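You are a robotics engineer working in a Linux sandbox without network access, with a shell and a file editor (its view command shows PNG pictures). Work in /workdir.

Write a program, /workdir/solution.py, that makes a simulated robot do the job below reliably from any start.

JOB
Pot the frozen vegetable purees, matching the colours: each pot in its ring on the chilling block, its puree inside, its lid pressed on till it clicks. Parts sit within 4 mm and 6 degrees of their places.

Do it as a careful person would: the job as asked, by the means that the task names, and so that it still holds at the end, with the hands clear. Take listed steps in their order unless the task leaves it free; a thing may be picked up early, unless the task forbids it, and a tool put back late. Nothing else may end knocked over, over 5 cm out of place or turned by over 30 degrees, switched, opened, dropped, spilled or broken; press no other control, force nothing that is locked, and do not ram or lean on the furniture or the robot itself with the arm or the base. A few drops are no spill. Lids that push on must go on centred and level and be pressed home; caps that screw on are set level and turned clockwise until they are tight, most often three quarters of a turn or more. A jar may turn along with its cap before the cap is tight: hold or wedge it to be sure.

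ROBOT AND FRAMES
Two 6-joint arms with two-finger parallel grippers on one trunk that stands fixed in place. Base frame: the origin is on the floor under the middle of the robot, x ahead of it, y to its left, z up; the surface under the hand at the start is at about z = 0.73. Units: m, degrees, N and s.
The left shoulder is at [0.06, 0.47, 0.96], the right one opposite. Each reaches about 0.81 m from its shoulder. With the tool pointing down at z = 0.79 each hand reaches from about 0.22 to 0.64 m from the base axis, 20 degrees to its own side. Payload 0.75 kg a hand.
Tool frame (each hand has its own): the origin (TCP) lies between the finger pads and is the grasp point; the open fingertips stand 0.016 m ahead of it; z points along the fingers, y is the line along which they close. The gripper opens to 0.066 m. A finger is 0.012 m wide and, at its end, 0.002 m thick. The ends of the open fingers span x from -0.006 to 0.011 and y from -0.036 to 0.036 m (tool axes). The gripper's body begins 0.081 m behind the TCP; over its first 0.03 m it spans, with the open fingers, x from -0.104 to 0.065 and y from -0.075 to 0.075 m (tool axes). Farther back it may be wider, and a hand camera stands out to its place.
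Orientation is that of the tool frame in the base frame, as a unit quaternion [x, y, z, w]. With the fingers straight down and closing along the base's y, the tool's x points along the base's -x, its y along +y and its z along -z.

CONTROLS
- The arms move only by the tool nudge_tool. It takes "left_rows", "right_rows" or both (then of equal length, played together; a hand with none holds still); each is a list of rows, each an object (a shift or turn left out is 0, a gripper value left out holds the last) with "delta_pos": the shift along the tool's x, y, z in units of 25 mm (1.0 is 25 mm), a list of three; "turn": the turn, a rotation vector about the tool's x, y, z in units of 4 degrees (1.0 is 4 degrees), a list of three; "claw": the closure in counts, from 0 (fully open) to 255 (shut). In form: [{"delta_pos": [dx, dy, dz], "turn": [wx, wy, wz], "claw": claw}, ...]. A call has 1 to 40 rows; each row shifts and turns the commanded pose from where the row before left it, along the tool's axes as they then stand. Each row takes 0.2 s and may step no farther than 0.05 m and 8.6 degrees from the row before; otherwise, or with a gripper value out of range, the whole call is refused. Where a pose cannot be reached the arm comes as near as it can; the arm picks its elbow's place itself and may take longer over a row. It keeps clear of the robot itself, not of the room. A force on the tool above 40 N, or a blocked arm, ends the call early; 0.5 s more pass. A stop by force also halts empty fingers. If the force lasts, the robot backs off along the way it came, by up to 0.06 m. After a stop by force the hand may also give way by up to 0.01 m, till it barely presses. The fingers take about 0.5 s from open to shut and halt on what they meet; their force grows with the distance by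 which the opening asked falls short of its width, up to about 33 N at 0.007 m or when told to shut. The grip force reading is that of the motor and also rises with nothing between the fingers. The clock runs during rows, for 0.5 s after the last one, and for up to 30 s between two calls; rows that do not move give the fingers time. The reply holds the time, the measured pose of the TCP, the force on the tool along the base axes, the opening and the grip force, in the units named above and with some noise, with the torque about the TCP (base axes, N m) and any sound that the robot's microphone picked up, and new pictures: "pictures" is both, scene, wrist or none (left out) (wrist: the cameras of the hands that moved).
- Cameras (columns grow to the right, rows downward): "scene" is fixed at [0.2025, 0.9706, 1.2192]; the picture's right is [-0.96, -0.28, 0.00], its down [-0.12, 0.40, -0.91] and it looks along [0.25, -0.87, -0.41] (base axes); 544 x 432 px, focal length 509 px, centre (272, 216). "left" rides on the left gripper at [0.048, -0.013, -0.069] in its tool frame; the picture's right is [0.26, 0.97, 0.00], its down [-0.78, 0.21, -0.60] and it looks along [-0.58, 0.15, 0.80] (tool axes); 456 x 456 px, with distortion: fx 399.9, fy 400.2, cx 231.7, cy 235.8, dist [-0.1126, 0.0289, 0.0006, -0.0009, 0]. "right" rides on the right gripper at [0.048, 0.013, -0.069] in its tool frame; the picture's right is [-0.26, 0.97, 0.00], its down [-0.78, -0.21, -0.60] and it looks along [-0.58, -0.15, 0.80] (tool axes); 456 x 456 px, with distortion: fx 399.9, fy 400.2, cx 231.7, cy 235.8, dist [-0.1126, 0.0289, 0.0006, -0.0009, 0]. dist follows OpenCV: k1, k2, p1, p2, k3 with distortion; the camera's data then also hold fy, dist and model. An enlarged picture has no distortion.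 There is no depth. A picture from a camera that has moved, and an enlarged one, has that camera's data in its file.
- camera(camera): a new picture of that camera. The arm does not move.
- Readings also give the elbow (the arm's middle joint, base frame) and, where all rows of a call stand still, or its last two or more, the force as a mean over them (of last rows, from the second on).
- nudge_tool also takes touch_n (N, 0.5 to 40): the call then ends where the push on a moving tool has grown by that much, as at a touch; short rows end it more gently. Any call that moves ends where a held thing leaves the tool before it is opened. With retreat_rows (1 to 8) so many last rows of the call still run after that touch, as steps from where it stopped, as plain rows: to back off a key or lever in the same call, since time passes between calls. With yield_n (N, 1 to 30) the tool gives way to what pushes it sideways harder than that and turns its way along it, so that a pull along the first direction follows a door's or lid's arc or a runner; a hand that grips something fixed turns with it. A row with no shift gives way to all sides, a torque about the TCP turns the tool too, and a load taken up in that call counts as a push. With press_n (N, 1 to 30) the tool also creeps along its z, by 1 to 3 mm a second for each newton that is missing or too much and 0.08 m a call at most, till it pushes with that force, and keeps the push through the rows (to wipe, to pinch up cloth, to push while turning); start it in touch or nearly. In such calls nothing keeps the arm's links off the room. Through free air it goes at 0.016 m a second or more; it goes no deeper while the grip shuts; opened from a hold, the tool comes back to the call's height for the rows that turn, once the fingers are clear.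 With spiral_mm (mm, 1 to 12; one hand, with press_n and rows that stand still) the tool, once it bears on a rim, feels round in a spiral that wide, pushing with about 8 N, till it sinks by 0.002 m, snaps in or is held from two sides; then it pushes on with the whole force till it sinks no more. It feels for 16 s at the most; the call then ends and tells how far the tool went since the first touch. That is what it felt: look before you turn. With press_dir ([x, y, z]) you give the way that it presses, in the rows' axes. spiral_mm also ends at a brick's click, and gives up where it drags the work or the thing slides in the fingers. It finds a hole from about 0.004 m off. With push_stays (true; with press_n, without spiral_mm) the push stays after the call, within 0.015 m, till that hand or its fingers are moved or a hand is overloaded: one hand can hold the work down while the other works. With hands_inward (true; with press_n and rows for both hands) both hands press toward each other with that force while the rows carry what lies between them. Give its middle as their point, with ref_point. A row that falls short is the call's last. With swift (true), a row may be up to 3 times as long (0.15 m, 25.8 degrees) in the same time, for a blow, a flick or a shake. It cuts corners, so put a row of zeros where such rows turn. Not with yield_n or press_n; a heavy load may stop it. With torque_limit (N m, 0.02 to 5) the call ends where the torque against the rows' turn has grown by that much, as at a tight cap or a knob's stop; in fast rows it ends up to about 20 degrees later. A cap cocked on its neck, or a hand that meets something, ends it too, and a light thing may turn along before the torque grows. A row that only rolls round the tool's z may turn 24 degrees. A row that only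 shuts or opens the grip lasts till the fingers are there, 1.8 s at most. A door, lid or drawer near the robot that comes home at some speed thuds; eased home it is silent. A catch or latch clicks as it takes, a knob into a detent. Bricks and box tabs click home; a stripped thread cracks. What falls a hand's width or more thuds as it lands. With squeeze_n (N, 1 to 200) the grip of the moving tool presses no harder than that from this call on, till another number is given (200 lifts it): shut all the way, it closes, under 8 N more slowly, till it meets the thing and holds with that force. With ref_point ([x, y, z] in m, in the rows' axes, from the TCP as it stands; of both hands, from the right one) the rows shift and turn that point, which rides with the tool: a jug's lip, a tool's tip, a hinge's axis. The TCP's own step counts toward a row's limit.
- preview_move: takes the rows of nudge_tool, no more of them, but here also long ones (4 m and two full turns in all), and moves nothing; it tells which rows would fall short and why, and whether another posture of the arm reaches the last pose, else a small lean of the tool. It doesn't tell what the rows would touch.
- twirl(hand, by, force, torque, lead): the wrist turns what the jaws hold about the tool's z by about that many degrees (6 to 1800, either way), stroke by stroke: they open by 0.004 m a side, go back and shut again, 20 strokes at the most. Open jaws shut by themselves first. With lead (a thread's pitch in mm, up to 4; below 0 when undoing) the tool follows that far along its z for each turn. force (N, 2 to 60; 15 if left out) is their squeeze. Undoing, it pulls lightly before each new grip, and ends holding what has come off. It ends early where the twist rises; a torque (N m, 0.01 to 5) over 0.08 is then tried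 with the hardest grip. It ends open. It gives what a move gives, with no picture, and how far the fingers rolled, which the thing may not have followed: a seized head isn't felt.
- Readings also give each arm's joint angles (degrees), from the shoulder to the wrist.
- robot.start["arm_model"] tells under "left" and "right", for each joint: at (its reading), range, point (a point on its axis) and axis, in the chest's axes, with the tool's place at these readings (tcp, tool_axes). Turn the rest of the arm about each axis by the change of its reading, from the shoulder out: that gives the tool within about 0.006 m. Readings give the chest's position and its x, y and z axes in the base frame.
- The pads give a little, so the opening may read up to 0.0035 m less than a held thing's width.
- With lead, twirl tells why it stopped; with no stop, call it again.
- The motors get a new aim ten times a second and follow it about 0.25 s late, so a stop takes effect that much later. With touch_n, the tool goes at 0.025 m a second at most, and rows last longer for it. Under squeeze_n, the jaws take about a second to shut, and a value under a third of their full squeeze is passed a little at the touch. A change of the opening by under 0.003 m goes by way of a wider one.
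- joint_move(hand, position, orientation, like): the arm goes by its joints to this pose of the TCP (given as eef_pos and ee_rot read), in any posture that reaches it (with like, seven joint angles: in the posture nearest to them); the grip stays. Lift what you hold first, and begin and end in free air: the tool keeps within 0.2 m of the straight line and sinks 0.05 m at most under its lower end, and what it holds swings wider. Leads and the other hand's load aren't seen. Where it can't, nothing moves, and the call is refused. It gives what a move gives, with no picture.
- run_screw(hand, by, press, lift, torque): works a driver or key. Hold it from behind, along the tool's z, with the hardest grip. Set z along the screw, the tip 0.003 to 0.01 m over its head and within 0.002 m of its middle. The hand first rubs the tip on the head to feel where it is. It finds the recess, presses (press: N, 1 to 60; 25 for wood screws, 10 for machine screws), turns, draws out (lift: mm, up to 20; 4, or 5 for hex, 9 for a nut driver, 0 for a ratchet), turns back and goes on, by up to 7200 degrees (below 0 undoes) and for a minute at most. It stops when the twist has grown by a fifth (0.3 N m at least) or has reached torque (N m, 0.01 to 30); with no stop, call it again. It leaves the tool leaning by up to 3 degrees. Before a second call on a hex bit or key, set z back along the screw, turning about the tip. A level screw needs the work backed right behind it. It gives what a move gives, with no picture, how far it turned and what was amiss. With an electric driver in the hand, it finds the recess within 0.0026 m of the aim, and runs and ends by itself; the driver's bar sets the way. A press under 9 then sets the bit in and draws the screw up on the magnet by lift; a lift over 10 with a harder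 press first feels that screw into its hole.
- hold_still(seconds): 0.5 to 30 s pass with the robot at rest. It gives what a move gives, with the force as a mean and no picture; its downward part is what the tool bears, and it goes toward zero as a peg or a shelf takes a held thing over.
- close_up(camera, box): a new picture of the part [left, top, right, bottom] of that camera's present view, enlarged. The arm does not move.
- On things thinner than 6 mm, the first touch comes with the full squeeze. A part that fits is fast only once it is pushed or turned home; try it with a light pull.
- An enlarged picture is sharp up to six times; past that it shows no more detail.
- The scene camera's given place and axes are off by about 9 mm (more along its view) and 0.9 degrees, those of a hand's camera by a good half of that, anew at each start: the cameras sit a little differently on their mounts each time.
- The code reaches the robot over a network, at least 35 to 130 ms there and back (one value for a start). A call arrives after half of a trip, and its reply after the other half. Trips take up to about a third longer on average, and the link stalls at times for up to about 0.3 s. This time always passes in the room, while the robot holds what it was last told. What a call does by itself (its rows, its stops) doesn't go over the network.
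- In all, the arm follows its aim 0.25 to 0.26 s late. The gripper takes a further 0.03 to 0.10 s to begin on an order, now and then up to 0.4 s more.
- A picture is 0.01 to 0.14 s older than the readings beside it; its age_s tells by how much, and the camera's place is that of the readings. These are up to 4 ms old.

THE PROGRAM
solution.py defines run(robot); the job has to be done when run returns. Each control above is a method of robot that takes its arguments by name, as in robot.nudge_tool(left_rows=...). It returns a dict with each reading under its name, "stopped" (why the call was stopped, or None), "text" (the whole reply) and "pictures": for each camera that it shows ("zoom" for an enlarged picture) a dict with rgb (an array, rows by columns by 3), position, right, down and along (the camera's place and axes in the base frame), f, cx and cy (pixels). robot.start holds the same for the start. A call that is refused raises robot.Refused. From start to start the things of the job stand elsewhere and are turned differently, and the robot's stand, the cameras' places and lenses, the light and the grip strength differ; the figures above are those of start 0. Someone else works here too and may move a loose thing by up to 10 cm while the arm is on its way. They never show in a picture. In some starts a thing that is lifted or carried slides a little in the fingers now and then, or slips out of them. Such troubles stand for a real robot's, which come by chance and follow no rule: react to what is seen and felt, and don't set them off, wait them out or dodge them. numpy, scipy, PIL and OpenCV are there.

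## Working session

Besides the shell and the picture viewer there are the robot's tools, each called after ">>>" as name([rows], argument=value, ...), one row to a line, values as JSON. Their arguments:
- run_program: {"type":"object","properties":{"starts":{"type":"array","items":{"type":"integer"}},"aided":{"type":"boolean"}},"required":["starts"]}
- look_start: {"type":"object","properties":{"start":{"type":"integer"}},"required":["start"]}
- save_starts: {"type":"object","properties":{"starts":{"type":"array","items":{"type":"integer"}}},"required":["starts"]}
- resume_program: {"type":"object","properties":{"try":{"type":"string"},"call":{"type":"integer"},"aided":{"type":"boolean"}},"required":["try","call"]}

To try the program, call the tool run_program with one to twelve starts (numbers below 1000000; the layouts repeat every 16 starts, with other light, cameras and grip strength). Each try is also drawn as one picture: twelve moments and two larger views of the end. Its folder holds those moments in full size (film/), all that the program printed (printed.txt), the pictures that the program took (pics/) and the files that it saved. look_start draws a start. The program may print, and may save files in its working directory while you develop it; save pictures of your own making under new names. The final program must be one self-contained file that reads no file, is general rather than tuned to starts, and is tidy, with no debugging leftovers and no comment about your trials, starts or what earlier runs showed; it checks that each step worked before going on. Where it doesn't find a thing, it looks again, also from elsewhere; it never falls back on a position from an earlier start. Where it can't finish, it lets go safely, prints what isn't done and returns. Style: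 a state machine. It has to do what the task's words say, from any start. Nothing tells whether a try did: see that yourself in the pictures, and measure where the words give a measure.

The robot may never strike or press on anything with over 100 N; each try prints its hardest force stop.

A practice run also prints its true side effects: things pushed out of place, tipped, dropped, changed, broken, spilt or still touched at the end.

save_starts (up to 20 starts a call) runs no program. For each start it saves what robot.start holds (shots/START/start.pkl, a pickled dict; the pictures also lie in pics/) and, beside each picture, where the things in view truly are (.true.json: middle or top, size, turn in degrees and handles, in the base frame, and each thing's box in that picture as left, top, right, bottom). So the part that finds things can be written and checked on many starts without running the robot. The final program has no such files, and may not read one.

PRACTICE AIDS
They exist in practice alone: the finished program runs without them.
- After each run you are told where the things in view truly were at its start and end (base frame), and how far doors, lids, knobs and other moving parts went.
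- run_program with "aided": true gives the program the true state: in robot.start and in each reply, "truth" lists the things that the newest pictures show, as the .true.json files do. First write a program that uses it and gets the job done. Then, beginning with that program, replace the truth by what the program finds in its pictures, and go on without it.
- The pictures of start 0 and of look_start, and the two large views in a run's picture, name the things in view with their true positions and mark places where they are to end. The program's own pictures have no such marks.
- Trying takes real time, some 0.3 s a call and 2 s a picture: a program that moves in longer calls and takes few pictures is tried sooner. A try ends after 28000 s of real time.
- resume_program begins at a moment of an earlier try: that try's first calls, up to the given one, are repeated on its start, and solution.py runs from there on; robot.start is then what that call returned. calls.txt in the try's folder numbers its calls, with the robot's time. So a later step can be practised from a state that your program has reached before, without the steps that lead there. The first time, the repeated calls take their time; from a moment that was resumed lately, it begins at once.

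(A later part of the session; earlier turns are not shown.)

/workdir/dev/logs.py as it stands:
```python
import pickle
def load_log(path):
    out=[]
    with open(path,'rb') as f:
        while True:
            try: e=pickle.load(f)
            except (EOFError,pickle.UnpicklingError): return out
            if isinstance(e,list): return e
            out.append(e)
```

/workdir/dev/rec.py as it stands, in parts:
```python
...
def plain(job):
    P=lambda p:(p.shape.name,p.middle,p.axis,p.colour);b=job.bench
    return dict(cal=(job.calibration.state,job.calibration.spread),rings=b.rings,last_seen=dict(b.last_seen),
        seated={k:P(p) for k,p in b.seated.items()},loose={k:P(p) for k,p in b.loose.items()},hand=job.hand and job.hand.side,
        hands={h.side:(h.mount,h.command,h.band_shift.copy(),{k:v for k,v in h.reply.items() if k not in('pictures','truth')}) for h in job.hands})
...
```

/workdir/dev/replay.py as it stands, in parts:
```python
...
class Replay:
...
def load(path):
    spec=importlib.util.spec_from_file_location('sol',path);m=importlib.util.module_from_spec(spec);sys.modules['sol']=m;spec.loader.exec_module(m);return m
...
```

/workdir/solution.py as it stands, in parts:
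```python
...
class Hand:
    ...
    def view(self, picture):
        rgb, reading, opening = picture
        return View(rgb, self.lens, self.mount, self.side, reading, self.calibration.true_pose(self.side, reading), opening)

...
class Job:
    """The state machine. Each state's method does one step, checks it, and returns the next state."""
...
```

```bash
cd /workdir && cat src/b_view.py src/c_scene.py
```

```text
# ---------------------------------------------------------------- pictures

class Lens:
    """Turns one camera's pictures into pinhole pictures."""
    MARGIN = 20

    def __init__(self, picture):
        height, width = picture["rgb"].shape[:2]
        given = np.array([[picture["f"], 0, picture["cx"]], [0, picture.get("fy", picture["f"]), picture["cy"]], [0, 0, 1]])
        self.matrix = given + [[0, 0, self.MARGIN], [0, 0, self.MARGIN], [0, 0, 0]]
        size = (width + 2 * self.MARGIN, height + 2 * self.MARGIN)
        distortion = np.array(picture.get("dist", np.zeros(5)), float)
        self.maps = cv2.initUndistortRectifyMap(given, distortion, None, self.matrix, size, cv2.CV_32FC1)
        u, v = self.maps
        self.valid = ((u > 2) & (u < width - 3) & (v > 2) & (v < height - 3)).astype(np.uint8)

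    def straighten(self, rgb):
        return cv2.remap(np.asarray(rgb, np.float32), *self.maps, cv2.INTER_LINEAR, borderMode=cv2.BORDER_REPLICATE)

    def pixels(self, points):
        """Pixels of points given in camera axes."""
        depth = np.maximum(points[..., 2:], 0.002)
        return points[..., :2] / depth * np.diag(self.matrix)[:2] + self.matrix[:2, 2]


def sample(image, pixels, interpolation=cv2.INTER_LINEAR):
    grid = np.asarray(pixels, np.float32)
    if grid.ndim == 2:
        return sample(image, grid[:, None], interpolation)[:, 0]
    return cv2.remap(image, grid, None, interpolation, borderMode=cv2.BORDER_CONSTANT)


def opponent(rgb):
    """Brightness and two colour differences, the latter stressed since shadows hardly change them."""
    return cv2.transform(rgb, np.array([[0.33, 0.34, 0.33], [1.0, -1.0, 0.0], [0.5, 0.5, -1.0]], np.float32))


def finger_points(points, opening):
    """Points of one finger, for both fingers."""
    shifted = points + [0, opening / 2, 0]
    return shifted, shifted * [1, -1, 1]


class View:
    """A hand camera's picture, where it was taken from, and which of its pixels nothing hides."""

    def __init__(self, rgb, lens, mount, side, reading, pose, opening):
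        self.lens, self.mount, self.side, self.reading, self.opening = lens, mount, side, reading, opening
        self.rgb = cv2.GaussianBlur(lens.straighten(rgb), (0, 0), 0.7)
        self.channels = opponent(self.rgb)
        self.set_pose(pose)
        self.clear = lens.valid.copy()
        for finger in finger_points(np.vstack([FINGER_EDGE, FINGER_ROOT]), opening):
            self.hide(finger @ pose[1].T + pose[0])
        steps = np.linalg.norm(self.channels[::3, 1:] - self.channels[::3, :-1], axis=2)
        self.grain = max(float(np.median(steps[self.clear[::3, 1:] > 0])), 0.5)

    def set_pose(self, pose):
        self.pose = pose
        self.eye, self.axes = pose[0] + pose[1] @ self.mount[0], pose[1] @ self.mount[1]

    def pixels(self, points):
        return self.lens.pixels((points - self.eye) @ self.axes)

    def hide(self, points, margin=3):
        """Marks the convex body with these corners as being in the way."""
        ahead = points[(points - self.eye) @ self.axes[:, 2] > 0.002]
        if len(ahead) >= 3:
            hull = cv2.convexHull(np.clip(self.pixels(ahead), -2e4, 2e4).round().astype(np.int32))
            cv2.fillConvexPoly(self.clear, hull, 0)
            cv2.polylines(self.clear, [hull], True, 0, 2 * margin)

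    def without(self, bodies):
        """A copy in which these convex bodies are hidden as well."""
        other = copy(self)
        other.clear = self.clear.copy()
        for points in bodies:
            other.hide(points)
        return other

    def shows(self, pixels):
        return sample(self.clear, pixels, cv2.INTER_NEAREST) > 0

    def colours(self, points):
        pixels = self.pixels(points)
        return sample(self.rgb, pixels)[self.shows(pixels)]

    def edges(self, pixels, normals, reach):
        """Offset along each normal of the clearest edge within `reach` pixels, and its strength in grains."""
        offsets = np.arange(-reach - 1.0, reach + 1.01, 0.5)
        along = normals[:, ::-1] * [1, -1]
        line = pixels[:, None] + offsets[None, :, None] * normals[:, None]
        profile = sum(sample(self.channels, line + shift * along[:, None]) for shift in (-1.5, 0, 1.5)) / 3
        slope = np.linalg.norm(profile[:, 2:] - profile[:, :-2], axis=2)
        inner = slope[:, 1:-1]
        peaks = (inner >= slope[:, :-2]) & (inner > slope[:, 2:]) & self.shows(line[:, 2:-2])
        best = np.argmax(peaks * inner / (1 + (offsets[2:-2] / reach) ** 2), axis=1)
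        rows = np.arange(len(best))
        before, top, after = slope[rows, best], slope[rows, best + 1], slope[rows, best + 2]
        found = offsets[best + 2] + 0.25 * (before - after) / np.minimum(before - 2 * top + after, -1e-6)
        return np.clip(found, -reach, reach), peaks[rows, best] * top / self.grain


CHANCE = 0.35  # how much an arbitrary point seems to lie on an edge


@dataclass
class Fit:
    values: np.ndarray
    spread: np.ndarray
    support: dict   # per curve: the share of its visible points that lie on an edge
    seen: dict      # per curve: the share of its points that are visible
    evidence: float  # how many more points lie on clear edges than chance would have it


def fit_edges(views, curves, placement, prior, spread, reaches, start=None):
    """Adjusts parameters until a body's curves lie on picture edges.

    `placement(view, values)` gives the body's (rotation, shift) into camera axes, and
    `curves(view, rotation, shift)` its visible curves by name, each as (points, tangents) in body axes.
    """
    values = np.array(prior if start is None else start, float)
    stiffness = np.linalg.inv(spread)
    steps = np.eye(len(values)) * 1e-5
    information, support, seen, evidence = stiffness, {}, {}, 0.0

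    def pixels_at(view, trial, points):
        turn, shift = placement(view, trial)
        return view.lens.pixels(points @ turn.T + shift)

    for reach in reaches:
        rows, gaps, weights, tally = [], [], [], {}
        for view in views:
            named = curves(view, *placement(view, values))
            names = np.concatenate([[name] * len(points) for name, (points, _) in named.items()])
            points, tangents = (np.vstack(part) for part in zip(*named.values()))
            pixels = pixels_at(view, values, points)
            visible = view.shows(pixels)
            on_edge = np.zeros(len(points), bool)
            if visible.any():
                points, tangents, pixels = points[visible], tangents[visible], pixels[visible]
                normals = unit(pixels_at(view, values, points + 1e-5 * tangents) - pixels + 1e-12)[:, ::-1] * [1, -1]
                gap, strength = view.edges(pixels, normals, reach)
                rows.append(np.column_stack([((pixels_at(view, values + step, points) - pixels) * normals).sum(1) / 1e-5
                                             for step in steps]))
                gaps.append(gap)
                weights.append(strength ** 2 / (strength ** 2 + 4.0))
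                on_edge[visible] = (strength > 1.5) & (np.abs(gap) < reach / 2)
            for name in named:
                mine = names == name
                tally[name] = tally.get(name, 0) + np.array([mine.sum(), visible[mine].sum(), on_edge[mine].sum()])
        support = {name: hits / max(shown, 1) for name, (_, shown, hits) in tally.items()}
        seen = {name: shown / max(total, 1) for name, (total, shown, _) in tally.items()}
        if not rows:
            break
        slope, gap, weight = np.vstack(rows), np.concatenate(gaps), np.concatenate(weights)
        evidence = float(np.sum(weight / (1 + (2 * gap / reach) ** 4) - CHANCE))
        change = np.zeros(len(values))
        for width in (0.5, 0.3, 0.2):
            trust = weight / (1 + ((gap - slope @ change) / max(width * reach, 0.5)) ** 2)
            information = stiffness + slope.T @ (slope * trust[:, None])
            change = np.linalg.solve(information, slope.T @ (trust * gap) + stiffness @ (prior - values))
        values = values + change
    return Fit(values, np.linalg.inv(information), support, seen, evidence)


def polyline(corners, spacing):
    """Points and tangents along straight pieces, sparing the corners."""
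    points, tangents = [], []
    for a, b in zip(corners[:-1], corners[1:]):
        count = int(np.linalg.norm(b - a) / spacing)
        points.append(a + np.outer((np.arange(count) + 0.5) / max(count, 1), b - a))
        tangents.append(np.tile(unit(b - a), (count, 1)))
    return np.vstack(points), np.vstack(tangents)


@cache
def round_curve(radius, height, spacing=0.002):
    points = circle(radius, height, round(2 * np.pi * radius / spacing))
    return points, np.cross(UP, points) / radius


def locate_camera(views, given):
    """The camera's true mount, from the outline of the fingers in pictures taken at one opening."""
    fingers = [polyline(edge, 0.0012) for edge in finger_points(FINGER_EDGE, views[0].opening)]
    points, tangents = (np.vstack(part) for part in zip(*fingers))
    lens = views[0].lens
    bare = [copy(view) for view in views]
    for view in bare:
        view.clear = lens.valid
    pixels = lens.pixels((points - given[0]) @ given[1])
    outward = unit(lens.pixels((points + 1e-5 * tangents - given[0]) @ given[1]) - pixels)[:, ::-1] * [1, -1]
    outward[len(points) // 2:] *= -1
    outward *= -np.sign(outward[len(points) // 2 - 1, 0])
    light = cv2.GaussianBlur(np.log(np.mean([view.rgb.max(2) for view in views], axis=0) + 15), (0, 0), 2)
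    across, deep = np.arange(-0.016, 0.0161, 0.001), np.arange(-0.030, 0.0301, 0.002)
    best = (-np.inf, None)
    for depth in deep:
        shifts = np.array(list(product(across, across, [depth])))
        trial = lens.pixels(((points - given[0]) @ given[1])[None] - shifts[:, None])
        outside, inside = trial + 4 * outward, trial - 4 * outward
        shown = sample(lens.valid, outside, cv2.INTER_NEAREST) * sample(lens.valid, inside, cv2.INTER_NEAREST)
        score = (np.clip(sample(light, outside) - sample(light, inside), -0.6, 0.6) * shown).sum(1)
        if score.max() > best[0]:
            best = score.max(), given[1] @ shifts[score.argmax()]

    def placement(_, values):
        axes = rotation(values[3:]) @ given[1]
        return axes.T, -axes.T @ (given[0] + values[:3])

    fit = fit_edges(bare, lambda *_: {"fingers": (points, tangents)}, placement, np.zeros(6),
                    np.diag([0.01 ** 2] * 3 + [(0.3 * DEG) ** 2] * 3), (8, 5, 3, 2, 2), np.r_[best[1], 0, 0, 0])
    return (given[0] + fit.values[:3], rotation(fit.values[3:]) @ given[1]), fit.support["fingers"]


# ---------------------------------------------------------------- the parts

@dataclass(eq=False)
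class Part:
    shape: Shape
    middle: np.ndarray
    axis: np.ndarray = field(default_factory=UP.copy)
    colour: str = ""

    @property
    def name(self):
        return f"{self.colour} {self.shape.name}"

    @property
    def foot(self):
        return self.middle - self.axis * self.shape.height / 2

    @property
    def top(self):
        return self.middle + self.axis * self.shape.height / 2

    @property
    def bottom(self):
        """z of the middle of its lower end."""
        return min(self.foot[2], self.top[2])

    @property
    def tilt(self):
        return angle_between(self.axis, UP)

    @property
    def face(self):
        """The middle of its upper end or, the more it lies on its side, its own middle."""
        return self.middle + self.axis * self.axis[2] * self.shape.height / 2

    def shifted(self, shift):
        return replace(self, middle=self.middle + shift)

    def tipped(self, axis):
        """The part with another axis and its face where it is."""
        return replace(self, axis=axis, middle=self.face - axis * axis[2] * self.shape.height / 2)

    def turned(self, axis):
        """The part with another axis and its foot where it is."""
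        return replace(self, axis=axis, middle=self.foot + axis * self.shape.height / 2)

    def settled(self):
        """The part standing level, unless it leans as much as a board's edge would make it."""
        level = UP * np.sign(self.axis[2])
        least = 0.75 * np.arcsin((BOARD_Z - TABLE_Z) / (2 * self.shape.radius))
        return self.tipped(level) if angle_between(self.axis, level) < least else self

    def points(self, local):
        return local @ swing(UP, self.axis).T + self.foot

    def body(self, margin=0.0):
        radius = self.shape.radius + margin
        return self.points(np.vstack([circle(radius, -margin, 24), circle(radius, self.shape.height + margin, 24)]))

    def moved(self, pose):
        """The part as a frame with this pose carries it."""
        return replace(self, middle=pose[0] + pose[1] @ self.middle, axis=pose[1] @ self.axis)

    def relative_to(self, pose):
        return self.moved((-pose[1].T @ pose[0], pose[1].T))


def joined(pieces):
    return tuple(np.vstack(part) for part in zip(*pieces))


def shape_curves(shape, eye):
    """A shape's outline, its marks and the edges of its cavity, as seen from a place in its own frame."""
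    distance, azimuth = np.hypot(eye[0], eye[1]), np.arctan2(eye[1], eye[0])
    corners = np.array([(0.0, 0.0), *shape.profile, (0.0, shape.profile[-1][1])])
    normals = np.diff(corners, axis=0)[:, ::-1] * [1, -1]

    def facing(points, radius):
        """Which of the shape's surfaces face the eye, at the azimuth of each point."""
        out = points[:, :2] @ eye[:2] / radius
        return (out[:, None] - corners[:-1, 0]) * normals[:, 0] + (eye[2] - corners[:-1, 1]) * normals[:, 1] > 0

    def arc(radius, height, keep):
        points, tangents = round_curve(radius, height)
        kept = keep(points)
        return points[kept], tangents[kept]

    pieces = [arc(radius, height, lambda points: np.diff(facing(points, radius))[:, k])
              for k, (radius, height) in enumerate(shape.profile)]
    if distance > shape.radius:
        low, high = (f(height for radius, height in shape.profile if radius == shape.radius) for f in (min, max))
        steepness = distance / np.linalg.norm(eye)
        for sign in (1, -1):
            side = about_z(azimuth + sign * np.arccos(shape.radius / distance))[:, 0] * shape.radius
            pieces.append(polyline([side + UP * low, side + UP * high], 0.002 / steepness))
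    curves = {"outline": joined(pieces)}
    if shape.marks and eye[2] > shape.height + 0.2 * distance:
        curves["mark"] = joined(round_curve(*mark, 0.002 * len(shape.marks)) for mark in shape.marks)
        if shape is PUREE:  # the edge of its top stands out only against its near side
            curves["mark"] = arc(*shape.marks[0], lambda points: points[:, :2] @ eye[:2] > 0.25 * shape.radius * eye[2])
    if shape.cavity:
        radius, mouth, floor = shape.cavity
        if (eye[2] - mouth) * np.sign(mouth - floor) > 0.2 * distance:
            share = (mouth - floor) / (eye[2] - floor)
            curves["mark"] = round_curve(radius, mouth)
            curves["floor"] = arc(radius, floor, lambda points: np.linalg.norm(
                (points + share * (eye - points))[:, :2], axis=1) < radius - 0.0015)
    return {name: curve for name, curve in curves.items() if len(curve[0]) > 12}


@dataclass
class Sighting:
    part: Part
    fit: Fit
    costs: np.ndarray = None  # how badly each of COLOURS suits it

    @property
    def quality(self):
        """How convincingly the shape shows in the picture, from 0 to 1."""
        support, seen = self.fit.support, self.fit.seen
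        return float(np.mean([support[name] for name in support if seen[name] > 0.3] or [0.0])
                     * min(1.0, 0.4 + seen["outline"]))


FINE_REACHES = (0.002, 0.0015, 0.001, 0.001, 0.0007)


def fit_part(view, guess, tilt_spread, reaches=FINE_REACHES):
    """The part near `guess` that best explains a picture."""
    frame = swing(UP, guess.axis)

    def part_at(values):
        return frame @ rotation([values[3], values[4], 0.0]), guess.middle + values[:3]

    def placement(_, values):
        turn, middle = part_at(values)
        return view.axes.T @ turn, view.axes.T @ (middle - turn[:, 2] * guess.shape.height / 2 - view.eye)

    scale = view.lens.matrix[0, 0] / np.linalg.norm(guess.face - view.eye)
    spread = np.diag(np.array([0.006] * 3 + [tilt_spread] * 2) ** 2)
    fit = fit_edges([view], lambda _, turn, shift: shape_curves(guess.shape, -turn.T @ shift), placement,
                    np.zeros(5), spread, [max(2, round(reach * scale)) for reach in reaches])
    turn, middle = part_at(fit.values)
    return Sighting(replace(guess, middle=middle, axis=turn[:, 2]), fit)


def tint(colours):
    """Hue in degrees and saturation of the more vivid of these pixels; glare and shade count little."""
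    chroma = colours.max(1) - colours.min(1)
    vividness = chroma / (colours.max(1) + 25)
    mean = colours[vividness >= np.quantile(vividness, 0.6)].mean(0)
    hue, saturation, _ = cv2.cvtColor(mean.astype(np.float32)[None, None], cv2.COLOR_RGB2HSV)[0, 0]
    return float(hue), float(saturation)


def colour_costs(colours):
    """How badly each of COLOURS suits these pixels."""
    hue, saturation = tint(colours)
    costs = []
    for colour in COLOURS:
        if colour == "white":
            warmth = 17 < hue < 60
            costs.append((max(saturation - 0.2 * warmth, 0) / 0.12) ** 2)
        else:
            miss = (hue - HUES[colour] + 180) % 360 - 180
            width, least = (30, 0.3) if colour in ("green", "purple") else (9, 0.55)
            costs.append((miss / width) ** 2 + (max(least - saturation, 0) / 0.15) ** 2)
    return np.minimum(costs, 25)


def skin(view, part):
    """Colours of the pixels that show the part's upper end and, since a puree's top may glare, its side."""
    shape, eye = part.shape, (view.eye - part.foot) @ swing(UP, part.axis)
    radii = shape.radius * np.array([0.8, 0.94] if shape is POT else [0.3, 0.6, 0.8, 0.9])
    points = np.vstack([circle(radius, shape.height * (eye[2] > 0), 36) for radius in radii])
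    if shape is PUREE:
        side = np.vstack([circle(shape.radius, shape.height * share, 36) for share in (0.45, 0.6, 0.75)])
        points = np.vstack([points, side[side[:, :2] @ eye[:2] > 0.25 * shape.radius * abs(eye[2])]])
    return view.colours(part.points(points))


class Plan:
    """A picture redrawn as a level plane seen from above, for finding circles and parts."""
    PIXEL = 0.001

    def __init__(self, view, height, middle=None, reach=None):
        if middle is None:
            drop = view.eye[2] - height
            middle, reach = view.eye + view.axes[:, 2] * drop / max(-view.axes[2, 2], 0.5), min(0.04 + 0.75 * drop, 0.3)
        self.eye, self.height, self.corner = view.eye, height, middle[:2] - reach
        count = int(2 * reach / self.PIXEL)
        pixels = view.pixels(self.places(np.moveaxis(np.indices((count, count)), 0, -1)))
        self.shown = cv2.erode(view.shows(pixels).astype(np.float32), np.ones((5, 5)))
        image = cv2.GaussianBlur(sample(view.channels, pixels), (0, 0), 0.8)
        along_x, along_y = (cv2.Sobel(image, cv2.CV_32F, *order, scale=0.125) for order in ((0, 1), (1, 0)))
        weight = self.shown / ((along_x ** 2 + along_y ** 2).sum(2) + (1.5 * view.grain) ** 2)
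        self.field = ((along_x + 1j * along_y) ** 2).sum(2) * weight  # each edge's normal, at twice its angle

    def places(self, cells):
        flat = self.corner + cells * self.PIXEL
        return np.concatenate([flat, np.full(flat.shape[:-1] + (1,), self.height)], axis=-1)

    def cells(self, points):
        rays = points - self.eye
        return (self.eye[:2] + rays[..., :2] * (self.height - self.eye[2]) / rays[..., 2:] - self.corner) / self.PIXEL

    def circles(self, radius, width=0.001):
        """For each cell, how well edges follow a circle around it, from -1 to 1."""
        half = int((radius + 3 * width) / self.PIXEL)
        x, y = (np.indices((2 * half + 1,) * 2) - half) * self.PIXEL
        ring = np.exp(-0.5 * ((np.hypot(x, y) - radius) / width) ** 2).astype(np.float32)
        ring /= ring.sum()
        double = 2 * np.arctan2(y, x)
        match = sum(cv2.filter2D(part, -1, ring * wave(double).astype(np.float32), borderType=cv2.BORDER_CONSTANT)
                    for part, wave in ((self.field.real, np.cos), (self.field.imag, np.sin)))
        return match / np.maximum(cv2.filter2D(self.shown, -1, ring, borderType=cv2.BORDER_CONSTANT), 0.7)

    def peaks(self, score, least, apart):
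        """The places where a score is highest, each with that score, best first."""
        crest = cv2.dilate(score, np.ones((2 * int(apart / self.PIXEL) + 1,) * 2))
        cells = np.argwhere((score >= crest) & (score > least))
        return sorted(zip(self.places(cells), score[tuple(cells.T)]), key=lambda peak: -peak[1])

    def slide(self, part, within):
        """The part slid to where its curves follow edges best, and how many points' worth of them do."""
        frame = swing(UP, part.axis)
        points, tangents = (piece @ frame.T for piece in joined(shape_curves(part.shape, (self.eye - part.foot) @ frame).values()))
        cells = self.cells(part.foot + points)
        along = unit(self.cells(part.foot + points + 1e-5 * tangents) - cells + 1e-12) @ [1, -1j]
        span = int(within / self.PIXEL)
        shifts = np.argwhere(np.hypot(*np.indices((2 * span + 1,) * 2) - span) <= span) - span
        rows, columns = np.clip(cells.round().astype(int) + shifts[:, None], 0, len(self.field) - 1).transpose(2, 0, 1)
        score = -(self.field[rows, columns] @ along ** 2).real - 0.2 * len(points)
        return score.max(), part.shifted(np.r_[shifts[score.argmax()] * self.PIXEL, 0])


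def tippings(part):
    """The part leaning in every direction, in steps that move its far end by about 5 mm."""
    fan = [circle(np.sin(tilt), np.cos(tilt), int(2 * np.pi * tilt * part.shape.height / 0.005) + 2)
           for tilt in (11 * DEG, 18 * DEG)]
    return [part.tipped(axis) for axis in np.vstack(fan) @ swing(UP, part.axis).T]


def clearest(sightings):
    return max(sightings, key=lambda sighting: sighting.fit.evidence)


def find_part(view, guess, within, margin=None, least=0.5, retries=6):
    """The best sighting of a part whose face is within some distance of the guess's, if there is a fair one.

    The part keeps the guess's axis, unless a margin is given and another axis wins by that much evidence.
    """
    plan = Plan(view, guess.face[2], guess.face, within + 2.6 * guess.shape.radius)
    slid = plan.slide(guess, within)[1]
    best = fit_part(view, slid, 0.5 * DEG)
    if best.quality < 0.8:  # it may have caught on a shadow, or on the wrong side of a thin wall
        best = clearest([best, fit_part(view, slid, 0.5 * DEG, (0.005, 0.004, 0.003) + FINE_REACHES),
                         *(fit_part(view, slid.shifted(shift), 0.5 * DEG) for shift in circle(0.0025, count=retries))])
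    if margin is not None:
        ranked = sorted((plan.slide(part, within) for part in tippings(guess)), key=lambda item: -item[0])
        tipped = clearest(fit_part(view, part, 6 * DEG) for part in (best.part, ranked[0][1], ranked[1][1]))
        if tipped.fit.evidence > best.fit.evidence + margin:
            best = tipped
    return best if best.quality > least else None


def circle_support(view, place, radius):
    """The share of its length that shows, of the clearest level circle within 5 mm of a place."""
    plan = Plan(view, place[2], place, radius + 0.017)
    middles = [peak for peak, _ in plan.peaks(plan.circles(radius), 0.3, 0.002) if flat_distance(peak, place) < 0.005]
    fits = [fit_edges([view], lambda *_: {"circle": round_curve(radius, 0.0)},
                      lambda _, values: (view.axes.T, view.axes.T @ (values - view.eye)),
                      middle, np.eye(3) * 0.002 ** 2, (4, 3, 2, 2)) for middle in middles]
    note("  disc", [round(float(fit.support["circle"]), 2) for fit in fits])
    return max((fit.support["circle"] for fit in fits), default=0.0)


def spot_parts(view, ground_z, possible):
    """Everything in a picture that looks like a part standing or leaning at a `possible` place."""
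    plan = Plan(view, ground_z + 0.03)
    scales = {shape: (view.eye[2] - plan.height) / (view.eye[2] - ground_z - shape.height) for shape in SHAPES}
    faces = [peak for shape in SHAPES for peak in plan.peaks(plan.circles(shape.radius * scales[shape], 0.0012), 0.65, 0.015)]
    sightings = []
    for place, _ in sorted(faces, key=lambda peak: -peak[1]):
        guesses = [Part(shape, view.eye + (place - view.eye) / scales[shape] - UP * shape.height / 2, up * UP)
                   for shape, up in ((POT, 1), (PUREE, 1), (LID, 1), (LID, -1))]
        if not possible(guesses[0].middle) or any(flat_distance(s.part.middle, guesses[1].middle) < 0.03 for s in sightings):
            continue
        found = [find_part(view, guess, 0.011, margin=3, least=0.55, retries=0) for guess in guesses]
        found = [s for s in found if s and s.fit.evidence > 24 and -0.022 < s.part.bottom - ground_z < 0.018]
        for sighting in found:
            colours = skin(view, sighting.part)
            if len(colours) > 30:
                sightings.append(replace(sighting, costs=colour_costs(colours)))
    return sightings


def one_each(sightings):
    """Merges the sightings of each thing into the one that shows best, with the colour that all speak for."""
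    groups = []
    for sighting in sorted(sightings, key=lambda s: -s.fit.evidence):
        group = next((g for g in groups if flat_distance(g[0].part.middle, sighting.part.middle) < 0.035), None)
        if group:
            group.append(sighting)
        else:
            groups.append([sighting])
    return [replace(group[0], costs=np.mean([s.costs for s in group if s.part.shape is group[0].part.shape], axis=0))
            for group in groups]


# ---------------------------------------------------------------- the block

def on_block(block, points):
    return points @ about_z(block[2]).T + [block[0], block[1], BLOCK_Z]


def spot_block(view):
    """A rough (x, y, yaw) of the block in this picture, and how well its six rings show."""
    plan = Plan(view, BLOCK_Z)
    rings = cv2.dilate(plan.circles(RING_OUTER, 0.0015) + plan.circles(RING_INNER, 0.0015), np.ones((5, 5)))[::2, ::2]
    padded, count = np.pad(rings, 50), len(rings)
    best = (-np.inf, None)
    for yaw in np.arange(0, 180, 1.5) * DEG:
        cells = 50 + np.round(RING_CENTRES @ about_z(yaw).T / (2 * plan.PIXEL)).astype(int)
        total = sum(padded[i:i + count, j:j + count] for i, j, _ in cells) / 12
        if total.max() > best[0]:
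            best = total.max(), np.r_[plan.places(2 * np.array(np.unravel_index(total.argmax(), total.shape)))[:2], yaw]
    return best[1], best[0]


def fit_block(view, expected, spread, reaches, start=None):
    """Fits the error of the hand's reading and the block's place, as Calibration orders them."""
    rings = [(points + centre, tangents) for centre in RING_CENTRES
             for points, tangents in (round_curve(RING_OUTER, 0.0, 0.0055), round_curve(RING_INNER, 0.0, 0.0055))]
    curves = {"rings": joined(rings)}

    def placement(_, values):
        position, tool = view.reading[0] + values[:3], rotation(values[3:6]) @ view.reading[1]
        eye, axes = position + tool @ view.mount[0], tool @ view.mount[1]
        return axes.T @ about_z(values[8]), axes.T @ (on_block(values[6:], np.zeros(3)) - eye)

    return fit_edges([view], lambda *_: curves, placement, expected, spread, reaches, start)
```

```bash
cd /workdir && cat src/f_plan.py; cat dev/rec.py dev/replay.py dev/ed.py dev/check.py
```

```text
# ---------------------------------------------------------------- choosing poses

LEANS = np.r_[10:38:4, 38:52:2] * DEG
TURNS = np.outer((1, -1), np.r_[4:20:4, 22:180:10]).ravel() * DEG  # of a hand's heading from its arm's


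def headings(hand, place):
    return bearing(hand.side, place) + TURNS


def hold_at(part, lean, height):
    """A part in the axes of a tool that leans so and has the corner of its fingertips at a height on the part."""
    tool = leaning(0.0, lean)
    return replace(part, middle=FINGER_CORNER + tool.T @ [0.0015, 0, part.shape.height / 2 - height], axis=tool.T @ UP)


def hand_pose(hold, part, heading):
    """The pose of a hand with this heading at which what it holds coincides with `part`."""
    level = leaning(heading, 0.0)
    tool = swing(UP, part.axis) @ swing(level @ hold.axis, UP) @ level
    return part.middle - tool @ hold.middle, tool


def strain(q):
    """How awkward a posture is: near 0 if it is comfortable, infinite if the arm cannot take it."""
    waist, shoulder, elbow, roll, pitch, turn = np.abs(q[0]) / DEG, *(q[1:3] / DEG), *(np.abs(q[3:]) / DEG)
    if not (waist < 110 and -60 < shoulder < 70.8 and 26 < elbow < 165 and roll < 160 and 9 < pitch < 115 and turn < 168):
        return np.inf
    excess = np.array([(shoulder - 63) / 4, (55 - elbow) / 15, (elbow - 140) / 20, (28 - pitch) / 10,
                       (roll - 80) / 50, (turn - 155) / 12])
    return float(np.sum(np.maximum(excess, 0) ** 2))


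@dataclass
class Move:
    """One hand's carrying of a part to its seat or, for want of reach, to a spot on the table."""
    cost: float
    hand: Hand = None
    hold: Part = None
    heading: float = 0.0
    goal: Part = None
    to_seat: bool = True


class Planner:
    """Rates the hands' poses by posture and by the room around them, apart from the named parts.

    Poses like the shunned ones, at which something has gone wrong, cost extra.
    """

    def __init__(self, bench, ignoring=(), shunned=()):
        self.bench, self.shunned = bench, shunned
        self.others = [part for part in bench.parts() if part.name not in ignoring]
        self.columns = np.array([[*part.middle[:2], part.shape.radius + 0.004 + np.sin(part.tilt) * part.shape.height / 2,
                                  max(part.body()[:, 2].max(), ground_under(part.middle) + part.shape.height)]
                                 for part in self.others]).reshape(-1, 4)
        self.tables = {}

    def crowding(self, pose):
        points, room = hull_at(pose), HAND_HULL[:, 3]
        x, y, z = points.T
        at_x, at_y, radius, top = self.columns.T[:, :, None]
        gaps = np.vstack([z - TABLE_Z, card_distance(points), wall_distance(points), np.maximum(x - PLATFORM_X, z - PLATFORM_Z),
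                          np.maximum(self.bench.block_distance(points) - 0.002, z - BLOCK_Z),
                          np.maximum(np.hypot(x - at_x, y - at_y) - radius, z - top)])
        boards = np.array([np.maximum(box_distance(points, *board) - 0.004, z - BOARD_Z) for board in BOARDS])
        slack, board_slack = (((g - room) / (0.001 + 0.5 * room)).min(axis=1) for g in (gaps, boards))
        return np.inf if slack.min() < -1 else 3 * (np.exp(-slack).sum() + np.exp(-np.maximum(board_slack, -0.7)).sum())

    def height_error(self, part):
        """How much higher a loose part must truly stand than it was measured, to rest on the table or a board."""
        if self.bench.block_distance(part.middle) < part.shape.radius:
            return 0.0
        lowest = part.body()[:, 2].min()
        return (BOARD_Z if part.tilt < 1e-3 and lowest > (TABLE_Z + BOARD_Z) / 2 else TABLE_Z) - lowest

    def rate(self, hand, pose, height_error=0.0):
        """The cost of a pose, and its joint angles."""
        q = inverse(hand.side, pose)
        if q[2] < ELBOW_BEND + 1e-3 or wall_distance(elbow_at(hand.side, q)) < ELBOW_ROOM:
            return np.inf, q
        cost = self.crowding(raised(pose, height_error))
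        if cost < np.inf:
            q = hand.joints_for(pose, rounds=1)
            cost += sum(2.0 for position, tool in self.shunned
                        if np.linalg.norm(position - pose[0]) < 0.08 and np.trace(tool.T @ pose[1]) > 2.85)
        return cost + strain(q), q

    def easiest(self, hand, poses, near):
        """Of some poses, each with a cost of its own, the best for an arm that comes from joint angles `near`."""
        rated = [(self.rate(hand, pose), own, k) for k, (pose, own) in enumerate(poses)]
        return min((cost + own + 0.5 * np.abs(q - near).sum(), k) for (cost, q), own, k in rated)

    def easiest_pose(self, hand, poses, near):
        cost, k = self.easiest(hand, poses, near)
        return cost, poses[k][0]

    def best_heading(self, hand, hold, part):
        options = headings(hand, part.middle)
        cost, k = self.easiest(hand, [(hand_pose(hold, part, heading), 0.0) for heading in options], hand.joints)
        return cost, options[k]

    def viewpoint(self, hand, target, eye_z, near=None, laden=False):
        """Cost and pose of a look at a place, past what the hand holds, slanting enough to show how a part leans."""
        poses = []
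        for lean, heading in product((42, 34, 26), headings(hand, target)):
            tool = leaning(heading, lean * DEG)
            ray = tool @ hand.mount[1] @ ([0.33 * hand.outward, -0.38, 1.0] if laden else [0.0, -0.2, 1.0])
            poses.append(((target + ray * (eye_z - target[2]) / ray[2] - tool @ hand.mount[0], tool), (42 - lean) / 6))
        return self.easiest_pose(hand, poses, hand.joints if near is None else near)

    def pressing(self, hand, lid):
        """Cost and pose of the fingertips on the middle of a lid."""
        poses = [(hand_pose(hold_at(lid, lean, LID.height), lid, heading), ((lean - 26 * DEG) / (14 * DEG)) ** 2)
                 for lean, heading in product(LEANS[::2], headings(hand, lid.middle))]
        return self.easiest_pose(hand, poses, hand.joints)

    def table(self, hand, part):
        """Cost and last joint angle of holding a part where it is, by lean and heading."""
        if (hand, part) not in self.tables:
            dip = LID_DIP if part.shape is LID and self.bench.block_distance(part.middle) < 0 else 0.0
            holds, error = [hold_at(part, lean + dip, part.shape.grip_height) for lean in LEANS], self.height_error(part)
            rated = [[self.rate(hand, hand_pose(hold, part, heading), error) for heading in headings(hand, part.middle)]
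                     for hold in holds]
            self.tables[hand, part] = np.array([[(cost, q[5]) for cost, q in row] for row in rated]).transpose(2, 0, 1)
        return self.tables[hand, part]

    def leg(self, hand, part, goal):
        """The best way for one hand to carry a part to a goal."""
        (pick, pick_turn), (place, place_turn) = self.table(hand, part), self.table(hand, goal)
        pick = pick + 0.3 * (pick_turn * hand.outward > 0) + 0.5 * ((LEANS[:, None] - 26 * DEG) / (14 * DEG)) ** 2
        total = pick[:, :, None] + place[:, None, :] + 0.08 * (pick_turn[:, :, None] - place_turn[:, None, :]) ** 2
        lean, heading, _ = np.unravel_index(total.argmin(), total.shape)
        return Move(total.min(), hand, hold_at(part, LEANS[lean], part.shape.grip_height), headings(hand, part.middle)[heading], goal)

    def free_spots(self, part):
        """The part as it would stand at the roomiest flat places between the arms."""
        spots = []
        for x, y in product(np.arange(0.27, 0.66, 0.015), np.arange(-0.30, 0.301, 0.015)):
            place = np.array([x, y, TABLE_Z])
            to_boards = min(box_distance(place, *board) for board in BOARDS)
            to_parts = min((flat_distance(place, other.middle) - other.shape.radius for other in self.others), default=1.0)
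            room = min(abs(to_boards) - 0.004, self.bench.block_distance(place), card_distance(place), to_parts - 0.005)
            if room > part.shape.radius + 0.016:
                place[2] = ground_under(place) + part.shape.height / 2
                spots.append((min(room, 0.075) - 0.1 * abs(y) - 0.03 * x, replace(part, middle=place, axis=UP)))
        chosen = []
        for _, spot in sorted(spots, key=lambda item: -item[0]):
            if len(chosen) < 10 and all(flat_distance(spot.middle, other.middle) > 0.055 for other in chosen):
                chosen.append(spot)
        return chosen

    def sketch(self, hands, part, seat):
        """A first idea of which hand takes a part, and how."""
        direct = min((self.leg(hand, part, seat) for hand in hands), key=lambda move: move.cost)
        return direct if direct.cost < 6 else min((self.leg(hand, part, part) for hand in hands), key=lambda move: move.cost)

    def plan(self, hand, hands, part, seat):
        """The first move, by one hand, of the best way to seat a part; its cost is infinite if there is none."""
        best = self.leg(hand, part, seat)
        to_beat = best.cost
        for spot in self.free_spots(part) if to_beat > 6 else ():
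            first = self.leg(hand, part, spot)
            if 4 + first.cost < to_beat:
                total = 4 + first.cost + min(self.leg(second, spot, seat).cost for second in hands)
                if total < to_beat:
                    best, to_beat = replace(first, to_seat=False), total
        return best

    def spot_for(self, hand, hold, hands, seat):
        """Where a hand can best set down what it holds, for a new grasp; None if it reaches no free spot."""
        best, to_beat = None, np.inf
        for spot in self.free_spots(hold):
            cost = self.best_heading(hand, hold, spot)[0]
            if cost < to_beat:
                cost += min(100, *(self.leg(second, spot, seat).cost for second in hands))
                if cost < to_beat:
                    best, to_beat = spot, cost
        return best
"""development only: records every call of a try"""
import pickle, traceback, time, glob, os
class Rec:
    def __init__(s,robot):
        s._r=robot;s.start=robot.start;s.Refused=robot.Refused;s.n=-1;s.file=open('log.pkl','wb');s.add('start',{},robot.start)
    def add(s,*e): s.n+=1;pickle.dump(e,s.file);s.file.flush()
    def __getattr__(s,name):
        f=getattr(s._r,name)
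        def g(**k):
            try: r=f(**k)
            except s.Refused as e: s.add(name,k,str(e));raise
            s.add(name,k,r);return r
        return g
def plain(job):
    P=lambda p:(p.shape.name,p.middle,p.axis,p.colour);b=job.bench
    return dict(cal=(job.calibration.state,job.calibration.spread),rings=b.rings,last_seen=dict(b.last_seen),
        seated={k:P(p) for k,p in b.seated.items()},loose={k:P(p) for k,p in b.loose.items()},hand=job.hand and job.hand.side,
        hands={h.side:(h.mount,h.command,h.band_shift.copy(),{k:v for k,v in h.reply.items() if k not in('pictures','truth')}) for h in job.hands})
def restore(robot):
    """the Job as it was at the moment from which this try is resumed"""
    for f in sorted(glob.glob('/workdir/snaps/*.pkl'),reverse=True):
        run=os.path.basename(f)[:-4]
        for n,(t,pos,d) in pickle.load(open(f,'rb')).items():
            if abs(t-robot.start['time'])<2.5 and np.allclose(pos,np.r_[robot.start['left_eef_pos'],robot.start['right_eef_pos']],atol=0.0015): break
        else: continue
        break
    else: raise SystemExit('no snapshot at %r'%({k:robot.start.get(k) for k in ('time','left_eef_pos','right_eef_pos')},))
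    note('resumed',run,n);now=robot.start;robot.start=d['start'];job=Job(robot);robot.start=now
    S={s.name:s for s in SHAPES};P=lambda p:Part(S[p[0]],*p[1:]);b=job.bench
    job.calibration.state,job.calibration.spread=d['cal'];b.rings,b.last_seen=d['rings'],d['last_seen']
    b.seated={k:P(p) for k,p in d['seated'].items()};b.loose={k:P(p) for k,p in d['loose'].items()}
    for h in job.hands:
        h.mount,h.command,h.band_shift,h.reply=d['hands'][h.side]
        if h.side==d['hand']: job.hand=h
    job.survey=lambda:State.CHOOSE
    return job
def keep(job,store,n,start):
    reply=max((h.reply for h in job.hands),key=lambda r:r['time'])
    store[n]=(reply['time'],np.r_[reply['left_eef_pos'],reply['right_eef_pos']],dict(plain(job),start=start))
def recorded(fn):
    def run(robot):
        import builtins
        r=Rec(robot);REC[:]=[r];t=time.time();pr=builtins.print
        builtins.print=lambda *a,**k:note("!!!",*a)
        store={};choose=Job.choose;name=os.path.basename(os.getcwd());start=[robot.start]
        def kept(job):
            keep(job,store,r.n,start[0]);pickle.dump(store,open('/workdir/snaps/%s.pkl'%name,'wb'));return choose(job)
        if robot.start['time']<1: Job.choose=kept
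        try: fn(r) if robot.start['time']<1 else restore(r).run()
        except Exception: note('!!! crash',traceback.format_exc());raise
        finally:
            builtins.print=pr
            print(([l for l in open('notes.txt') if '!!!' in l] or [''])[-1].strip(),'| real %.0f s, cpu %.0f s, calls %d'%(time.time()-t,time.process_time(),r.n))
    return run
def note(*a):
    f=lambda x:(np.array2string(x,precision=3 if np.abs(x).max(initial=0)<1 else 1,suppress_small=True,max_line_width=200).replace('\n','') if isinstance(x,np.ndarray) else '%.2f'%x if isinstance(x,float) else str(x))
    open('notes.txt','a').write('[%d] '%REC[0].n+' '.join(map(f,a))+'\n')
REC=[]
"""replays a try's replies into the Job of the current (or a given) source"""
import pickle,sys,importlib.util,builtins,numpy as np
sys.path.insert(0,'/workdir/dev');sys.path.insert(0,'/workdir')
np.set_printoptions(precision=2,suppress=True,linewidth=200)
from logs import load_log
class End(BaseException): pass
class Replay:
    class Refused(Exception): pass
    def __init__(s,log,stop=None): s.log=log;s.start=log[0][2];s.i=0;s.stop=stop
    def __getattr__(s,name):
        def g(**k):
            if s.i+1>=len(s.log) or s.i==s.stop: raise End('end at %d'%s.i)
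            m,kk,r=s.log[s.i+1]
            if m!=name: raise End('call %d is %s, not %s'%(s.i+1,m,name))
            s.i+=1
            if isinstance(r,str): raise s.Refused(r)
            return r
        return g
    def truth(s,back=0): return {t['name']:t for t in s.log[s.i-back][2].get('truth',[])}
def load(path):
    spec=importlib.util.spec_from_file_location('sol',path);m=importlib.util.module_from_spec(spec);sys.modules['sol']=m;spec.loader.exec_module(m);return m
def replay(run,hook=None,src=None,stop=None):
    log=load_log(f'/workdir/runs/{run}/log.pkl');m=load(src or f'/workdir/runs/{run}/solution.py')
    r=Replay(log,stop);job=m.Job(r);m.note=(lambda *a:hook(m,job,r,*a)) if hook else (lambda *a:None)
    try: job.run()
    except End as e: print(e)
    return m,job,r
VEG={'red':'tomato','green':'pea','orange':'carrot','purple':'beetroot','white':'potato','yellow':'pumpkin'}
def tname(name):
    c,k=name.split();return {'pot':f'{c} freezer pot','lid':f'{c} pot lid','puree':f'frozen {VEG[c]} puree'}[k]
def sub(path, old, new):
    path='/workdir/src/'+path if '/' not in path else path
    s=open(path).read()
    assert s.count(old)==1, (path, old, s.count(old))
    open(path,'w').write(s.replace(old,new))
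def between(path, a, b, new):
    path='/workdir/src/'+path if '/' not in path else path
    s=open(path).read()
    i=s.index(a); j=s.index(b,i) if b else len(s)
    open(path,'w').write(s[:i]+new+s[j:])
A,B,C,D,E,F,G='a_base.py b_view.py c_scene.py d_hand.py e_bench.py f_plan.py g_job.py'.split()
"""pyflakes-like check for undefined names"""
import ast,builtins,sys
src=open(sys.argv[1]).read();t=ast.parse(src)
names=set(dir(builtins))|{'note'}
for n in ast.walk(t):
    if isinstance(n,(ast.FunctionDef,ast.ClassDef)): names.add(n.name)
    elif isinstance(n,ast.arg): names.add(n.arg)
    elif isinstance(n,ast.Name) and isinstance(n.ctx,(ast.Store,ast.Del)): names.add(n.id)
    elif isinstance(n,ast.alias): names.add((n.asname or n.name).split('.')[0])
    elif isinstance(n,ast.ExceptHandler) and n.name: names.add(n.name)
used={n.id for n in ast.walk(t) if isinstance(n,ast.Name) and isinstance(n.ctx,ast.Load)}
print('undefined',used-names)
attrs={n.attr for n in ast.walk(t) if isinstance(n,ast.Attribute) and isinstance(n.ctx,ast.Load)}
top=[n.name for n in ast.walk(t) if isinstance(n,(ast.FunctionDef,ast.ClassDef))]+[x.id for n in t.body if isinstance(n,ast.Assign) for tt in n.targets for x in ast.walk(tt) if isinstance(x,ast.Name)]
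print('unused',[n for n in top if n not in used and n not in attrs and not n.startswith('__')])
import numpy,cv2
defined={n.attr for n in ast.walk(t) if isinstance(n,ast.Attribute) and isinstance(n.ctx,ast.Store)}|names
from scipy.spatial.transform import Rotation
known=set().union(*map(dir,(numpy,numpy.ndarray,numpy.linalg,cv2,list,dict,str,set,Rotation)))
print('unknown attrs',attrs-defined-known)
```

```bash
cd /workdir/dev && cat conf_dump.py; cat r_drop.py; ls ../views | head -80; du -sh ../views ../runs; df -h /workdir | tail -1
```

```text
"""conf_dump.py RUN.. -> views/conf_RUN.pkl : every view passed to confirm"""
from replay import *
import rec;rec.np=np
def go(run):
    log=load_log(f'/workdir/runs/{run}/log.pkl');m=load(f'/workdir/runs/{run}/solution.py');m.print=m.note=lambda *a,**k:None
    r=Replay(log);out=[];job=m.Job(r) if log[0][2]['time']<1 else m.restore(r);old=m.Bench.confirm
    def confirm(b,view,shape,colour):
        i=r.i
        while log[i][0]!='camera': i-=1
        d=rec.plain(job);d.pop('hands');pic=log[i][2]['pictures'][view.side]
        import copy
        out.append(copy.deepcopy(dict(d,run=run,i=i,shape=shape.name,colour=colour,pic=pic,side=view.side,mount=view.mount,reading=view.reading,pose=view.pose,opening=view.opening,truth={t['name']:t for t in log[i][2].get('truth',[])})))
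        return old(b,view,shape,colour)
    m.Bench.confirm=confirm
    try: job.run()
    except End as e: print(run,e)
    pickle.dump(out,open(f'/workdir/views/conf_{run}.pkl','wb'));print(run,len(out))
for run in sys.argv[1:]: go(run)
"""r_drop.py RUN 'name' call : truth of a part around a call"""
from replay import *
for a in sys.argv[1:]:
    run,name,i=a.split(':');i=int(i);name=name.replace('_',' ')
    log=load_log(f'/workdir/runs/{run}/log.pkl');print(run,name);last=None
    for j in range(i-5,min(i+40,len(log))):
        n,k,r=log[j]
        if isinstance(r,str): continue
        T={t['name']:t for t in r.get('truth',[])};t=T.get(tname(name));s='left' if 'left_rows' in k else 'right'
        cur=t and (tuple(t['centre']),t['tilt'])
        if cur!=last or j<=i: print('  ',j,n[:6],r.get('time'),cur,r.get(s+'_eef_pos'),r.get(s+'_opening'),r.get('heard'))
        last=cur
        if j>i+3 and t and t['centre'][2]>.8: break
cen_rows.pkl
conf_016_start0.pkl
conf_016_start1.pkl
conf_016_start10.pkl
conf_016_start11.pkl
conf_016_start12.pkl
conf_016_start13.pkl
conf_016_start14.pkl
conf_016_start2.pkl
far.pkl
held.pkl
hover.pkl
seat.pkl
surv_016_start0.pkl
surv_016_start1.pkl
surv_016_start10.pkl
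surv_016_start11.pkl
surv_016_start12.pkl
surv_016_start13.pkl
surv_016_start14.pkl
surv_016_start2.pkl
surv_016_start3.pkl
surv_016_start5.pkl
surv_016_start6.pkl
surv_016_start9.pkl
surv_018_start16.pkl
surv_018_start17.pkl
surv_018_start18.pkl
surv_018_start19.pkl
surv_018_start20.pkl
surv_018_start21.pkl
surv_018_start22.pkl
surv_018_start23.pkl
surv_018_start24.pkl
surv_018_start25.pkl
surv_018_start26.pkl
surv_018_start31.pkl
surv_020_start36.pkl
surv_020_start37.pkl
surv_020_start38.pkl
surv_020_start39.pkl
surv_020_start40.pkl
surv_020_start41.pkl
surv_020_start42.pkl
surv_020_start43.pkl
surv_020_start44.pkl
surv_020_start45.pkl
surv_020_start46.pkl
surv_020_start47.pkl
surv_023_start48.pkl
surv_023_start49.pkl
surv_023_start50.pkl
surv_023_start51.pkl
surv_023_start52.pkl
surv_023_start53.pkl
surv_023_start54.pkl
surv_023_start55.pkl
surv_023_start60.pkl
surv_023_start61.pkl
surv_023_start62.pkl
surv_023_start63.pkl
upd_023_start49.pkl
upd_023_start50.pkl
1.4G	../views
13G	../runs
/dev/vda        252G   16G   66G  19% /
```

```bash
cd /workdir/dev && cat > lid_dump.py <<'EOF'
"""lid_dump.py RUN.. -> views/lid_RUN.pkl : views of closed lids (in hand and from above), with the state before them"""
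from replay import *
import rec,copy;rec.np=np
def go(run):
    log=load_log(f'/workdir/runs/{run}/log.pkl');m=load(f'/workdir/runs/{run}/solution.py');m.print=m.note=lambda *a,**k:None
    r=Replay(log);out=[];job=m.Job(r);old=m.Job.check_block
    def check_block(j,view,*hidden):
        if j.shape is m.LID and (j.name in j.clicked or any(h.clicked for h in j.hands)):
            i=r.i
            while log[i][0]!='camera': i-=1
            d=rec.plain(job);d.pop('hands');pic=log[i][2]['pictures'][view.side]
            out.append(copy.deepcopy(dict(d,run=run,i=i,colour=j.colour,pic=pic,side=view.side,mount=view.mount,reading=view.reading,pose=view.pose,opening=view.opening,
               held=j.held and (j.held.middle,j.held.axis),truth={t['name']:t for t in log[i][2].get('truth',[])})))
        return old(j,view,*hidden)
    m.Job.check_block=check_block
    try: job.run()
    except End as e: print(run,e)
    pickle.dump(out,open(f'/workdir/views/lid_{run}.pkl','wb'));print(run,len(out),flush=True)
for run in sys.argv[1:]: go(run)
EOF
(OMP_NUM_THREADS=1 OPENBLAS_NUM_THREADS=1 python3 lid_dump.py 024_start6{4,5,6,7,8,9} > /tmp/l1.txt 2>&1 &  OMP_NUM_THREADS=1 OPENBLAS_NUM_THREADS=1 python3 lid_dump.py 024_start7{0,1,2,3,4,5} > /tmp/l2.txt 2>&1 ; wait); cat /tmp/l1.txt /tmp/l2.txt
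```

```text
024_start64 9
024_start65 17
024_start66 16
024_start67 17
024_start68 14
024_start69 13
024_start70 12
024_start71 17
024_start72 12
024_start73 16
024_start74 13
024_start75 17
```

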